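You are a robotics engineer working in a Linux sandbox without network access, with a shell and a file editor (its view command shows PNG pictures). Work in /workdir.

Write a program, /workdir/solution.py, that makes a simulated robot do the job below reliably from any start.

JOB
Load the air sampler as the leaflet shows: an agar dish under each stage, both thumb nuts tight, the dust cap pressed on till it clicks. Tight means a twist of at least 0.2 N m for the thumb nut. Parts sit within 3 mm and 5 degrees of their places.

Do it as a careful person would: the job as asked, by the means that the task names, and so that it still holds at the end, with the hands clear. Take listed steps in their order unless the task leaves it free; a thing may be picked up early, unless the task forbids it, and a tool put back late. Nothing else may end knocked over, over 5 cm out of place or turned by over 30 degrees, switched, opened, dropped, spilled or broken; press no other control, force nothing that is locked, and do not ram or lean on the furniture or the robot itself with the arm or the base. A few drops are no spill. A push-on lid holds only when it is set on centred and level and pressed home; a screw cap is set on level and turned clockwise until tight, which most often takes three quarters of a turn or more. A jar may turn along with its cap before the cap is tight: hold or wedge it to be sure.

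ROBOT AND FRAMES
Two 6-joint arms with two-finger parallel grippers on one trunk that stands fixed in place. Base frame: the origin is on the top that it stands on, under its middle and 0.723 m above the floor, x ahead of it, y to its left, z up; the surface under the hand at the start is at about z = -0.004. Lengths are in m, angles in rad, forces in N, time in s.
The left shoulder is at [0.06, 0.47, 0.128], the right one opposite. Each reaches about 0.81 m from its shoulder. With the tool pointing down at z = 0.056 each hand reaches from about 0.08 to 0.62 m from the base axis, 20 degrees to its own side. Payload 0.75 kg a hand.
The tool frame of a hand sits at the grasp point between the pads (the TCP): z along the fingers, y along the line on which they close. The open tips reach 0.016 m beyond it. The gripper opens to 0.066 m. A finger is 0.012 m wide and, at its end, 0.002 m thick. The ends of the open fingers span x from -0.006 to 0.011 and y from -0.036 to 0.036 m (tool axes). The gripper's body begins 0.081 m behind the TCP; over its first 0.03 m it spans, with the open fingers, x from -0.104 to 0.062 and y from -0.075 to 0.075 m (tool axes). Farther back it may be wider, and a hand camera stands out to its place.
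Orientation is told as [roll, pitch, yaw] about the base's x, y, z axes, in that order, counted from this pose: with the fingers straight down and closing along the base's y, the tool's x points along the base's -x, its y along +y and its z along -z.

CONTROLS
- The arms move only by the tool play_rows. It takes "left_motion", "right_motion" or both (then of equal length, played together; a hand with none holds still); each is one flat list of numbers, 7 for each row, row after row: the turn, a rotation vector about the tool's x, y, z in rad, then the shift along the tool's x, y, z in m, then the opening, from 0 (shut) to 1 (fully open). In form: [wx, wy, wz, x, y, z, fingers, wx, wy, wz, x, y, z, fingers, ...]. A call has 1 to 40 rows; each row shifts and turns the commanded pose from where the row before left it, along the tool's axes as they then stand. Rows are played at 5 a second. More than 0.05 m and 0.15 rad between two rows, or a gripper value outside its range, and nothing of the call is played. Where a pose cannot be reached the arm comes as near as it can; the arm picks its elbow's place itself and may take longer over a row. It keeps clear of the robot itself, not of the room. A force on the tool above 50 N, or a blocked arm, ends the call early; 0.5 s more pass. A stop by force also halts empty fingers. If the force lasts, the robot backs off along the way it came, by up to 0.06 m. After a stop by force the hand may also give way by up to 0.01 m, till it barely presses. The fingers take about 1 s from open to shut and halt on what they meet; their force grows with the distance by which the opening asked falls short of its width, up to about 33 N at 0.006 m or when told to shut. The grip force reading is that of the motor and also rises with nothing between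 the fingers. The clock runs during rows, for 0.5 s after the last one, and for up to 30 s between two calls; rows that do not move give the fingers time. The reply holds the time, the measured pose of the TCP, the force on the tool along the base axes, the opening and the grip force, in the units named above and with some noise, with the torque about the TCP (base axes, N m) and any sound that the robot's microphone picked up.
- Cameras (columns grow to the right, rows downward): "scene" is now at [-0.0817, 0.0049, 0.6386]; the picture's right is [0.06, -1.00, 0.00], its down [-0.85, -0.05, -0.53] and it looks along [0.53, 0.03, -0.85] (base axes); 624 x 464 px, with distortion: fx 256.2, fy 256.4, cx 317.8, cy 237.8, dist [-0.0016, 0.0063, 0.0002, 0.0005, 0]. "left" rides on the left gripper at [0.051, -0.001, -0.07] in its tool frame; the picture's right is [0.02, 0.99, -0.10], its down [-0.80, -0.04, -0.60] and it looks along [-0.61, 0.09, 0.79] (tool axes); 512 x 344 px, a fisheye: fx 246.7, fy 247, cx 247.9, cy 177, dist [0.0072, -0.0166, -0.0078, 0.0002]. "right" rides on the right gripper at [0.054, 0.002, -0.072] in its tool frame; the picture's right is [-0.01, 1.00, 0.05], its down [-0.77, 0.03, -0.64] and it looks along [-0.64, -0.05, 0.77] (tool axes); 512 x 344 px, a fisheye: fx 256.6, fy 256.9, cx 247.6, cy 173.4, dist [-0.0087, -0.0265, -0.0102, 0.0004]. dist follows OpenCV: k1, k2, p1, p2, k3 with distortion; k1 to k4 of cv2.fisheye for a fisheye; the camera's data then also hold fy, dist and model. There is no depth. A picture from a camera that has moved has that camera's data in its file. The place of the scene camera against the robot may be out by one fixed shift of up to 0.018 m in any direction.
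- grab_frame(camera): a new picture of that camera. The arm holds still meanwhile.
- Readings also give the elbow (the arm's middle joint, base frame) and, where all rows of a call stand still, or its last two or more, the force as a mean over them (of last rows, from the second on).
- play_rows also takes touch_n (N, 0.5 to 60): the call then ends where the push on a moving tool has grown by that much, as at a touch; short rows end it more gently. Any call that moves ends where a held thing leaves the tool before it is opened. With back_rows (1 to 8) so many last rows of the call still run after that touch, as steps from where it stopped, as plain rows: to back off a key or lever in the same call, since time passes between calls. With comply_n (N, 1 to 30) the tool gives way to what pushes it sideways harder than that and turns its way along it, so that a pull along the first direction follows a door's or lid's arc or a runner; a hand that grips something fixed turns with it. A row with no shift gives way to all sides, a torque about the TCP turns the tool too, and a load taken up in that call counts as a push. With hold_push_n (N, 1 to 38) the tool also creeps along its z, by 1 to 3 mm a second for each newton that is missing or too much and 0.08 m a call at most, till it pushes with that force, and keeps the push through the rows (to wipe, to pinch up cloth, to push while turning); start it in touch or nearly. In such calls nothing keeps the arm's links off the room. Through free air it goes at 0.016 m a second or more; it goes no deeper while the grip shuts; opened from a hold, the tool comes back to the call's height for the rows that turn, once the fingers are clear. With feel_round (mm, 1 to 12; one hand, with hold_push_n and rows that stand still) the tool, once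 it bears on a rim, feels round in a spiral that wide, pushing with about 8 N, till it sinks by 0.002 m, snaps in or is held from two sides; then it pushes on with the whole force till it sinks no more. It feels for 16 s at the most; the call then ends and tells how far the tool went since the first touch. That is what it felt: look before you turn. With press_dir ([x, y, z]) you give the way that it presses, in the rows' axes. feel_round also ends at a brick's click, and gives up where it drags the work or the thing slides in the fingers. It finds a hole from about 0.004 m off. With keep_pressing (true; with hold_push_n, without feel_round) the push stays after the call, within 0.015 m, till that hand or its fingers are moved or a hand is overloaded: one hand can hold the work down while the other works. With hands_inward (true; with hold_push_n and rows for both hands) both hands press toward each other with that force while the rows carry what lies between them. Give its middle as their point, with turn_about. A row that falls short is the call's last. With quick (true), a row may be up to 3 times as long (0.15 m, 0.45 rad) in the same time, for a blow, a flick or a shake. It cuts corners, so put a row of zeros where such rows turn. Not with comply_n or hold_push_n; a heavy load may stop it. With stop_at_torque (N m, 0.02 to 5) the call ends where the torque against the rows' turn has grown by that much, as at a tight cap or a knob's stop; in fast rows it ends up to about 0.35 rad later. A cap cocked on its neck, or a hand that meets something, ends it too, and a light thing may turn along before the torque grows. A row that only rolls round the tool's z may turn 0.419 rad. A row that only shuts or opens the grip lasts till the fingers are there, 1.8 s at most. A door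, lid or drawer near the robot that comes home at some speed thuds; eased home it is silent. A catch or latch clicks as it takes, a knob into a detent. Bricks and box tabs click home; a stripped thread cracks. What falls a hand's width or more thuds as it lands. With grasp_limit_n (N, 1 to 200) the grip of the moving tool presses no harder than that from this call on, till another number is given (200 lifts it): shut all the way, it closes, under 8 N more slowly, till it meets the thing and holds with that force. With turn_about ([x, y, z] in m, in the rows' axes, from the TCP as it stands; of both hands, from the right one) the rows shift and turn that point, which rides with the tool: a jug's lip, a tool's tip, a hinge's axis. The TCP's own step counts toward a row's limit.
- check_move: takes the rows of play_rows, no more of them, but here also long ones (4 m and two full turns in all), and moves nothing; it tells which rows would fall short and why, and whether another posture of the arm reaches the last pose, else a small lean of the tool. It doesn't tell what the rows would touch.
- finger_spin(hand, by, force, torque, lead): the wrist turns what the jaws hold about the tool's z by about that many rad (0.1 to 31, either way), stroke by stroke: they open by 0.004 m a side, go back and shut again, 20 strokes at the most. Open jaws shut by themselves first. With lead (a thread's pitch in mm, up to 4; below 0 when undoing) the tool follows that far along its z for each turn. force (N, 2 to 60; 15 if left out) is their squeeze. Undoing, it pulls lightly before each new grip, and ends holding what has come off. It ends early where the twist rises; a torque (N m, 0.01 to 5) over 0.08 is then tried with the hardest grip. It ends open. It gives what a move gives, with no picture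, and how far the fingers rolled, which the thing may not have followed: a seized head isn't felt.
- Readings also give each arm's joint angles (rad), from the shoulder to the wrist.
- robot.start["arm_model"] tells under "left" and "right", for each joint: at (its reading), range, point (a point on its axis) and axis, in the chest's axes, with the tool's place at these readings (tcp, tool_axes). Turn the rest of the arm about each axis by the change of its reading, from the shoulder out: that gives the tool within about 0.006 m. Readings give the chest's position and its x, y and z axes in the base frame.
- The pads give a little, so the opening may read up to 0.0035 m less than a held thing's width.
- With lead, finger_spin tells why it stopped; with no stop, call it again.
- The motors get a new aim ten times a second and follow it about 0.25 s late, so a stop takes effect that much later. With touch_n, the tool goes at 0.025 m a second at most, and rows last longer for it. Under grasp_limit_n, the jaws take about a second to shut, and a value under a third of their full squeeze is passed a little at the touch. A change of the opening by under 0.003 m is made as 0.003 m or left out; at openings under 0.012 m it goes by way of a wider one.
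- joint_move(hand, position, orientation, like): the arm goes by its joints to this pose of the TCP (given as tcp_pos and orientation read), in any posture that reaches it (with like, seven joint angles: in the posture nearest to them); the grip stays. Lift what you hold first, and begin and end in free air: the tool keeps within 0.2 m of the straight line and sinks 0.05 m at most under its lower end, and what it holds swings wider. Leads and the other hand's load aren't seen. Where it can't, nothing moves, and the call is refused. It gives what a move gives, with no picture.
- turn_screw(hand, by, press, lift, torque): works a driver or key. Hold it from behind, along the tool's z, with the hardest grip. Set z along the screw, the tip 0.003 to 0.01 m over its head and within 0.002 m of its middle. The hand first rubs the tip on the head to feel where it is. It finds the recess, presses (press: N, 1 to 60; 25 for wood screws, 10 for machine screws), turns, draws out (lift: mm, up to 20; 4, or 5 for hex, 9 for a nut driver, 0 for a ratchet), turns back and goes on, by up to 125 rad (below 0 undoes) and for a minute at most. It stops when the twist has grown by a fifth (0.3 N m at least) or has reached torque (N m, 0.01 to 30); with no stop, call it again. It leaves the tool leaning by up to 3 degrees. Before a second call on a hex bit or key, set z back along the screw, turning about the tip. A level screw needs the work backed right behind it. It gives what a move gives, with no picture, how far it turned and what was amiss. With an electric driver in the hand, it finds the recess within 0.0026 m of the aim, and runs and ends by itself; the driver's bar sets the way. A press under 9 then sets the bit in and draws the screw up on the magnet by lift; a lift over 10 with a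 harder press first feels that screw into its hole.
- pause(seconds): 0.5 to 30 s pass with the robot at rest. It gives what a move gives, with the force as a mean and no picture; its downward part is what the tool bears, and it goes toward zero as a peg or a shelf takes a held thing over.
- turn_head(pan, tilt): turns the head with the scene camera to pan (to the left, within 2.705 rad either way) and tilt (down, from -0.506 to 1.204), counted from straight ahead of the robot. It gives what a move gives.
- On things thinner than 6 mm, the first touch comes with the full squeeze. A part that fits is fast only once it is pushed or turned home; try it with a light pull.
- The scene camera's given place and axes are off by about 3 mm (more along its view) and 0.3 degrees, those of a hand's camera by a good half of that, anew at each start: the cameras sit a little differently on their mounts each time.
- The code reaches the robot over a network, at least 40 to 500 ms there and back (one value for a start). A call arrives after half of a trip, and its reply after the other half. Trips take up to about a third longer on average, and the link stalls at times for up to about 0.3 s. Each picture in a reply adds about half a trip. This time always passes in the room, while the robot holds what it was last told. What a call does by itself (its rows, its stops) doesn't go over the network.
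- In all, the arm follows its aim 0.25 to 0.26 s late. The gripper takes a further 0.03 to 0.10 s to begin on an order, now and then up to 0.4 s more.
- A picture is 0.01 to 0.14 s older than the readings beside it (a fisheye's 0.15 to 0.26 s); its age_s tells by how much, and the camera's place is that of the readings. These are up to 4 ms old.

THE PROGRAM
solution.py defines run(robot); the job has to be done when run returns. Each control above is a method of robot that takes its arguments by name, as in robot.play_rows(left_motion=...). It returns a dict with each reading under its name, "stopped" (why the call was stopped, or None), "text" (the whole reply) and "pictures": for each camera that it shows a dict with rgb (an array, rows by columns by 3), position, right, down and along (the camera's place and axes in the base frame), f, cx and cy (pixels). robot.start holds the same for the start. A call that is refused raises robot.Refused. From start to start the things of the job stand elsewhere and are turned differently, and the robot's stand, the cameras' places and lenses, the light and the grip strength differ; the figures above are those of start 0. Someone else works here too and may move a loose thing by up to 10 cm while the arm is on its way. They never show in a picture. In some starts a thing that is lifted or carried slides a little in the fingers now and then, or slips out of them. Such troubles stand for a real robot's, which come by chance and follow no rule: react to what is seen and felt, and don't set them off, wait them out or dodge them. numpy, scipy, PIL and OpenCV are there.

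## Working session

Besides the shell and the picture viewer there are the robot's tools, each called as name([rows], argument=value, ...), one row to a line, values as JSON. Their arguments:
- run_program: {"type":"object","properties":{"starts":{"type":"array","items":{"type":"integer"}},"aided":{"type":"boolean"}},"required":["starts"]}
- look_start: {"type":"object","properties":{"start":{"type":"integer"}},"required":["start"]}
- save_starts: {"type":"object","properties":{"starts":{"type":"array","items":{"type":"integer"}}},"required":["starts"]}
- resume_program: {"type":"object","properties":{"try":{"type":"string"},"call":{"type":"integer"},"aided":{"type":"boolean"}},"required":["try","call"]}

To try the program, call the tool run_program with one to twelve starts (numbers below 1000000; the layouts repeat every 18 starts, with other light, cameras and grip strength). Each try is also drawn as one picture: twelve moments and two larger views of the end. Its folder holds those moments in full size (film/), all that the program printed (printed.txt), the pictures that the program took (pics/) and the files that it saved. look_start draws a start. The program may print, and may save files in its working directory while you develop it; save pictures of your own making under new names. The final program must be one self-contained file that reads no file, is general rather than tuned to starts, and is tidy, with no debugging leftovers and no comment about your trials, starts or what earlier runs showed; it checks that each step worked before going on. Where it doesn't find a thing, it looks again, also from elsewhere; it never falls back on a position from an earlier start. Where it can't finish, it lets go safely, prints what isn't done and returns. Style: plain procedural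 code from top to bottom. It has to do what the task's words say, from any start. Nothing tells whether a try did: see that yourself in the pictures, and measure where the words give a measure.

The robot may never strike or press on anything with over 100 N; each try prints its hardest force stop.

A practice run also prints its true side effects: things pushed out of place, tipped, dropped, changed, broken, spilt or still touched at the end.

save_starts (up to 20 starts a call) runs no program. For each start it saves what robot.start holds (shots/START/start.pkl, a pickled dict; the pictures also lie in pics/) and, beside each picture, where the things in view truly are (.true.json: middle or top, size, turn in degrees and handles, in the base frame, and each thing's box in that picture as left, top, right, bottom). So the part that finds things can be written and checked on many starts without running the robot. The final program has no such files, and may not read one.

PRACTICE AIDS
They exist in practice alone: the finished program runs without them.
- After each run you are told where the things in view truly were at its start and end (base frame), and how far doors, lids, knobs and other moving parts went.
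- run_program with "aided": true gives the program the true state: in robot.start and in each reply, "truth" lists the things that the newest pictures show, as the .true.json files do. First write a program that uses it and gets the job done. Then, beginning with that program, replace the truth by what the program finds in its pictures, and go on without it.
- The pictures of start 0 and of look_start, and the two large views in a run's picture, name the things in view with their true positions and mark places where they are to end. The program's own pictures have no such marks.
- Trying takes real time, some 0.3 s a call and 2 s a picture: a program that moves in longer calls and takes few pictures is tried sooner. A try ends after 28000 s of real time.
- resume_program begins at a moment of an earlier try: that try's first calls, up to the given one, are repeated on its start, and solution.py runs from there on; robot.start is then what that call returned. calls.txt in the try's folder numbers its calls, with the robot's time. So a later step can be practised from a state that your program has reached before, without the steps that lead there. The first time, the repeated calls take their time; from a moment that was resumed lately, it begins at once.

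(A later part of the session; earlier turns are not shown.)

```bash
cd /workdir; ls; wc -l src/*.py dev/*.py
```

```text
dev
pics
runs
shots
solution.py
src
start0
tmp
   200 src/1_base.py
   152 src/2_filter.py
   335 src/3_vision.py
   126 src/4_find.py
   229 src/5_motion.py
   306 src/6_steps.py
    46 dev/a1.py
    40 dev/a2.py
    21 dev/a3.py
    15 dev/a4.py
    43 dev/base0.py
    67 dev/base1.py
     6 dev/build.py
    56 dev/cam.py
    28 dev/fake.py
    80 dev/fit0.py
    31 dev/g1.py
    46 dev/off.py
    31 dev/shapefit.py
  1348 dev/sol.py
    54 dev/tail.py
  3260 total
```

```bash
cd /workdir; cat src/1_base.py src/2_filter.py
```

```text
"""Load the six-stage air sampler as its leaflet shows.

The parts are found with the head camera and then measured by fitting their outlines to the
pictures of the hand cameras. One Kalman filter holds the places of all things together with the
errors of the arms and cameras, so every picture also calibrates the arm that took it.
"""
from collections import namedtuple
from types import SimpleNamespace

import cv2
import numpy as np
from numpy.linalg import inv, norm, solve
from scipy.spatial.transform import Rotation

MM = 0.001
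UP = np.array([0.0, 0.0, 1.0])

# ---------------------------------------------------------------------------------------------
# What the things look like. Sizes are in mm, before the width and height factors of the day.
# ---------------------------------------------------------------------------------------------

# Ranges of hue (degrees), saturation and brightness, on scales where the table has 0.3 and 1.
PAINTS = {
    "table": (192, 218, 0.22, 0.36, 0.72, 1.12),
    "purple": (246, 282, 0.33, 0.8, 0.45, 1.0),
    "blue": (208, 232, 0.5, 0.95, 0.5, 1.1),
    "green": (125, 168, 0.35, 0.9, 0.4, 0.95),
    "yellow": (40, 66, 0.3, 0.95, 0.6, 1.35),
    "orange": (-14, 32, 0.3, 0.95, 0.5, 1.3),
    "red": (-20, 30, 0.3, 0.95, 0.45, 1.2),
    "agar": (27, 57, 0.4, 1.0, 0.92, 1.55),
    "brass": (36, 64, 0.35, 0.9, 0.25, 1.1),
    "sieve": (-45, 415, 0.0, 0.14, 0.85, 1.45),
    "white": (-45, 415, 0.0, 0.1, 1.07, 1.7),
    "alloy": (-45, 415, 0.0, 0.13, 0.78, 1.3),
    "steel": (150, 260, 0.03, 0.2, 0.78, 1.0),
    "rod": (180, 235, 0.1, 0.32, 0.55, 0.8),
    "grey": (-20, 440, 0.0, 0.22, 0.5, 0.68),
    "black": (-20, 440, 0.0, 0.25, 0.12, 0.45),
    "hole": (-45, 415, 0.0, 0.1, 0.1, 0.5),
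    "clear": (20, 80, 0.05, 0.3, 0.6, 0.9),
}
PAINT = {name: number for number, name in enumerate(PAINTS)}
STAGES = ["purple", "blue", "green", "yellow", "orange", "red"]

# A round solid has the radius a at its foot and b at its top; a square one has the half sides
# a (along x) and b (along y). Bores are given as (y, radius).
Solid = namedtuple("Solid", "paint foot top a b bores y square", defaults=((), 0.0, False))

POST_Y = 80.0
PLATE_TOP = 11.0
HUB_TOP = 30.0
STAGE_STEP = 19.0
COLLAR = 4.8
POST_TOP = 177.5
STUD_TOP = 206.0
SHAPES = {
    "sampler": [Solid("grey", 0, PLATE_TOP, 45, 100, square=True),
                Solid("alloy", PLATE_TOP, HUB_TOP, 30, 30),
                Solid("alloy", HUB_TOP, HUB_TOP + COLLAR, 26.8, 26.8, [(0, 24.5)]),
                Solid("hole", HUB_TOP, HUB_TOP + 0.1, 3.5, 3.5)]
               + [Solid("rod", PLATE_TOP, POST_TOP, 6, 6, y=y) for y in (-POST_Y, POST_Y)]
               + [Solid("rod", POST_TOP, STUD_TOP - 1.5, 3.8, 3.8, y=y) for y in (-POST_Y, POST_Y)],
    "dish": [Solid("agar", 6.9, 7, 22, 22), Solid("clear", 0, 6.9, 22, 22)],
    "cone": [Solid("steel", 0, 11, 30, 30), Solid("steel", 11, 35.3, 30, 14.5),
             Solid("steel", 35.3, 63, 9, 9), Solid("hole", 63, 63.1, 6.2, 6.2)],
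    "bar": [Solid("black", 0, 12, 15.7, 95, [(-POST_Y, 4.6), (0, 10.5), (POST_Y, 4.6)], square=True)],
    "nut": [Solid("brass", 4, 14, 12.8, 12.8), Solid("brass", 0, 4, 8.5, 8.5),
            Solid("hole", 14, 14.1, 4, 4)],
    "cap": [Solid("white", 0, 15.5, 12.3, 12.3)],
}
SHAPES.update({paint: [Solid(paint, 0, STAGE_STEP, 30, 30),
                       Solid(paint, STAGE_STEP, STAGE_STEP + COLLAR, 26.8, 26.8, [(0, 24.5)]),
                       Solid("sieve", STAGE_STEP, STAGE_STEP + 0.1, 25, 25)] for paint in STAGES})

# The outline of a finger as its camera sees it, and further corners that close its body:
# tool x, distance outward from the pad, tool z.
FINGER_OUTLINE = np.array([[-20.4, 5.3, -35.1], [-1.3, -0.1, 16.7], [8.6, 0.3, 17.8], [16.6, 20.7, -25.3]])
FINGER_ROOT = np.array([[19.5, 28, -41], [32, 75, -38], [32, 150, -100], [-40, 40, -110], [-42, 11, -94]])
FULL_OPENING = 0.066

world = SimpleNamespace()


class Setback(Exception):
    """A step did not work out and has to be tried anew."""


# ---------------------------------------------------------------------------------------------
# Poses (4 x 4 matrices) and the arms' kinematics
# ---------------------------------------------------------------------------------------------

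UPPER_ARM = np.array([0.06, 0.0, 0.3])
FOREARM = 0.3
HAND = 0.1997
JOINT_LOW = np.array([-3.0, -1.75, 0.36, -3.0, 0.15, -3.05])
JOINT_HIGH = np.array([3.0, 1.2, 3.05, 3.0, 2.17, 3.05])
FINGERS_DOWN = np.diag([-1.0, 1.0, -1.0])


def about(axis, angle):
    """Rotation matrices about the x, y or z axis (0, 1, 2)."""
    i, j = (axis + 1) % 3, (axis + 2) % 3
    turn = np.zeros(np.shape(angle) + (3, 3))
    turn[..., axis, axis] = 1
    turn[..., i, i] = turn[..., j, j] = np.cos(angle)
    turn[..., j, i] = np.sin(angle)
    turn[..., i, j] = -np.sin(angle)
    return turn


def pose(place=(0, 0, 0), turn=np.eye(3)):
    result = np.zeros(np.shape(turn)[:-2] + (4, 4))
    result[..., :3, :3], result[..., :3, 3], result[..., 3, 3] = turn, place, 1
    return result


def from_vector(vector):
    """The pose of a shift and a rotation vector."""
    return pose(vector[:3], cv2.Rodrigues(np.array(vector[3:6], float))[0])


def difference(to, since):
    """Shift and rotation vector from one pose to another, along the axes they are given in."""
    turn = Rotation.from_matrix(to[:3, :3] @ since[:3, :3].T).as_rotvec()
    return np.concatenate([to[:3, 3] - since[:3, 3], turn])


def displaced(start, vector):
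    """The pose whose difference from start is the vector."""
    return pose(start[:3, 3] + vector[:3], from_vector(vector)[:3, :3] @ start[:3, :3])


def carry(frame, points):
    return np.asarray(points) @ np.swapaxes(frame[..., :3, :3], -1, -2) + frame[..., None, :3, 3]


def raised(start, height):
    return pose(UP * height) @ start


def unit(vectors):
    return vectors / (norm(vectors, axis=-1, keepdims=True) + 1e-12)


def heading(vector):
    return np.arctan2(vector[1], vector[0])


def lean(frame):
    """The angle between a frame's z axis and the plumb line."""
    return np.arccos(np.minimum(abs(frame[..., 2, 2]), 1))


def links(arm, joints):
    """Elbow, wrist and tool pose for one or many sets of joint angles."""
    q = np.moveaxis(np.asarray(joints), -1, 0)
    upper = about(2, arm.side * q[0]) @ about(1, q[1])
    fore = upper @ about(1, q[2])
    turn = fore @ about(2, arm.side * q[3]) @ about(1, q[4]) @ about(2, arm.side * q[5])
    elbow = arm.shoulder + upper @ UPPER_ARM
    wrist = elbow + FOREARM * fore[..., 2]
    return elbow, wrist, pose(wrist + HAND * turn[..., 2], turn)


def forward(arm, joints):
    return links(arm, joints)[2]


def inverse(arm, tool):
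    """The joint angles for a tool pose; a pose too far off gives a stretched elbow."""
    wrist = tool[:3, 3] - HAND * tool[:3, 2] - arm.shoulder
    upper, crook = norm(UPPER_ARM), np.arctan2(UPPER_ARM[0], UPPER_ARM[2])
    bend = np.arccos(np.clip((wrist @ wrist - upper ** 2 - FOREARM ** 2) / (2 * upper * FOREARM), -1, 1))
    slope = (np.arctan2(norm(wrist[:2]), wrist[2])
             - np.arctan2(FOREARM * np.sin(bend), upper + FOREARM * np.cos(bend)))
    rest = (about(2, heading(wrist)) @ about(1, slope + bend)).T @ tool[:3, :3]
    return np.array([arm.side * heading(wrist), slope - crook, bend + crook,
                     arm.side * heading(rest[:, 2]), np.arccos(np.clip(rest[2, 2], -1, 1)),
                     arm.side * np.arctan2(rest[2, 1], -rest[2, 0])])


def slack(joints):
    """How far the joints are from their limits; below zero they are beyond them."""
    return np.minimum(joints - JOINT_LOW, JOINT_HIGH - joints).min()


def weight_torques(arm, joints):
    """Roughly what the arm's own weight puts on each joint, in N m."""
    elbow, wrist, tool = links(arm, joints)
    on_wrist = 0.81 * tool[:3, 2] - 0.16 * tool[:3, 0]
    on_elbow = on_wrist + 15.8 * (wrist - elbow)
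    on_shoulder = on_elbow + 26.8 * (elbow - arm.shoulder)
    hinge = about(2, arm.side * joints[0])[:, 1]
    wrist_hinge = tool[:3, :3] @ about(2, -arm.side * joints[5])[:, 1]
    axes = np.array([UP, hinge, hinge, arm.side * unit(wrist - elbow), wrist_hinge, UP])
    levers = np.array([UP, on_shoulder, on_elbow, on_wrist, on_wrist, UP])
    return levers[:, 0] * axes[:, 1] - levers[:, 1] * axes[:, 0]


# ---------------------------------------------------------------------------------------------
# The estimate: one state vector (world.state) with its covariance (world.doubt)
# ---------------------------------------------------------------------------------------------

def unknowns(spread):
    """Add unknowns with these standard deviations to the state and return their indices."""
    index = len(world.state) + np.arange(len(spread))
    world.state = np.pad(world.state, (0, len(spread)))
    world.doubt = np.pad(world.doubt, (0, len(spread)))
    loosen(index, spread)
    return index


def loosen(index, spread):
    world.doubt[index, index] += np.square(spread)


def spread_of(across, height, tilt, spin):
    return np.array([across, across, height, tilt, tilt, spin])


def new_thing(kind):
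    return SimpleNamespace(kind=kind, base=None, turn=np.eye(3), index=unknowns(np.zeros(6)))


def put(thing, base, local, spread):
    """Start a thing's estimate anew: at a local pose on the table, on the sampler or in a hand."""
    thing.base, thing.turn = base, local[:3, :3].copy()
    world.state[thing.index] = np.concatenate([local[:3, 3], np.zeros(3)])
    world.doubt[thing.index, :] = world.doubt[:, thing.index] = 0
    loosen(thing.index, spread)


def scale():
    """Metres per nominal mm along a thing's x, y and z."""
    return MM * np.exp(world.state[world.size][[0, 0, 1]])


def table_height():
    return world.state[world.table[0]]


def true_tool(arm, joints=None):
    """Where the tool truly is when the motors read these angles."""
    joints = arm.joints if joints is None else joints
    state = world.state
    bent = joints + state[arm.offsets] + state[arm.sag] * weight_torques(arm, joints)
    return pose(state[arm.footing]) @ forward(arm, bent) @ from_vector(state[arm.wobble])


def joints_for(arm, tool):
    """What the motors read when the tool truly has this pose."""
    joints = wanted = inverse(arm, pose(-world.state[arm.footing]) @ tool
                              @ inv(from_vector(world.state[arm.wobble])))
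    for _ in range(3):
        joints = wanted - world.state[arm.offsets] - world.state[arm.sag] * weight_torques(arm, joints)
    return joints


def where(thing):
    vector = world.state[thing.index]
    local = displaced(pose(turn=thing.turn), vector)
    if thing.base == "table":
        return raised(local, table_height())
    if thing.base == "sampler":
        return where(world.sampler) @ pose(vector[:3] * scale() / MM, local[:3, :3])
    return true_tool(world.arms[thing.base]) @ local


def camera_pose(view):
    if view.camera == "scene":
        return (pose(world.state[world.head_shift]) @ view.given
                @ from_vector(world.state[world.head_mount]))
    arm = world.arms[view.camera]
    return true_tool(arm, view.joints) @ arm.bracket @ from_vector(world.state[arm.mount])


def let_wobble(arm):
    """The part of an arm's error that its model lacks is forgotten as the arm moves on."""
    kept = np.exp(-norm(arm.joints - arm.last_seen_at) / 0.8 - 0.01)
    world.state[arm.wobble] *= kept
    world.doubt[arm.wobble, :] *= kept
    world.doubt[:, arm.wobble] *= kept
    loosen(arm.wobble, np.sqrt(1 - kept ** 2) * spread_of(0.8 * MM, 0.8 * MM, 0.003, 0.003))
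    arm.last_seen_at = arm.joints


def expectation(view, thing):
    """A thing's pose before the camera, and how that pose and its size depend on the state."""
    camera, place = camera_pose(view), where(thing)
    seen = inv(camera) @ place
    slopes = np.zeros((8, len(world.state)))
    slopes[[6, 7], world.size] = thing.kind != "fingers", thing.kind in ("sampler", "cone")
    of_camera = world.errors[view.camera]
    of_thing = np.concatenate([thing.index, world.errors[thing.base]])
    for i in np.union1d(of_camera, of_thing):
        world.state[i] += 1e-6
        moved = (inv(camera_pose(view) if i in of_camera else camera)
                 @ (where(thing) if i in of_thing else place))
        world.state[i] -= 1e-6
        turn = moved[:3, :3] @ seen[:3, :3].T
        slopes[:6, i] = np.concatenate([(moved - seen)[:3, 3], turn[[2, 0, 1], [1, 2, 0]]]) / 1e-6
    return seen, slopes


def believe(match):
    """The Kalman step for a fitted outline."""
    cross = world.doubt @ match.slopes.T
    weight = inv(np.eye(8) + match.information @ (match.slopes @ cross + match.floor))
    world.state += cross @ weight @ match.pull
    gain = weight @ match.information
    world.doubt -= cross @ (gain + gain.T) @ cross.T / 2


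def set_up(robot):
    start = robot.start
    vars(world).clear()
    world.robot, world.state, world.doubt = robot, np.zeros(0), np.zeros((0, 0))
    world.random = np.random.default_rng(0)
    world.table, world.size = unknowns([0.008]), unknowns([0.07, 0.07])
    world.head_shift = unknowns([0.008] * 3)
    world.head_mount = unknowns(spread_of(0.002, 0.004, 0.005, 0.005))
    world.sampler = new_thing("sampler")
    world.parts = [new_thing(kind) for kind in ["dish"] * 6 + STAGES + ["bar", "cap", "nut", "nut", "cone"]]
    world.fingers = new_thing("fingers")
    world.clutter, world.mistakes = [], []
    world.errors = {"scene": np.concatenate([world.head_shift, world.head_mount]), "table": world.table,
                    "sampler": np.concatenate([world.table, world.size, world.sampler.index])}
    world.arms = {}
    for name, side in (("left", -1), ("right", 1)):
        arm = SimpleNamespace(
            name=name, side=side, shoulder=np.array([0.06, -0.47 * side, 0.128]), grip=1.0, way=np.zeros(6),
            offsets=unknowns([0.012, 0.015, 0.02, 0.035, 0.035, 0.035]),
            sag=unknowns([1e-5, 0.002, 0.004, 0.008, 0.008, 1e-5]), footing=unknowns([0.003] * 3),
            wobble=unknowns(spread_of(0.8 * MM, 0.8 * MM, 0.003, 0.003)),
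            mount=unknowns(spread_of(MM, 2.2 * MM, 0.002, 0.0025)))
        world.arms[name] = arm
        world.errors[name] = np.arange(arm.offsets[0], arm.mount[-1] + 1)
    take_readings(start)
    for arm in world.arms.values():
        arm.bracket = inv(forward(arm, arm.joints)) @ given_pose(start["pictures"][arm.name])
        arm.last_seen_at = arm.aim = arm.joints


def take_readings(reply):
    for name, arm in world.arms.items():
        turn = Rotation.from_euler("xyz", reply[name + "_orientation"]).as_matrix() @ FINGERS_DOWN
        arm.joints = inverse(arm, pose(reply[name + "_tcp_pos"], turn))
        arm.opening = reply[name + "_opening"]
    return reply
```

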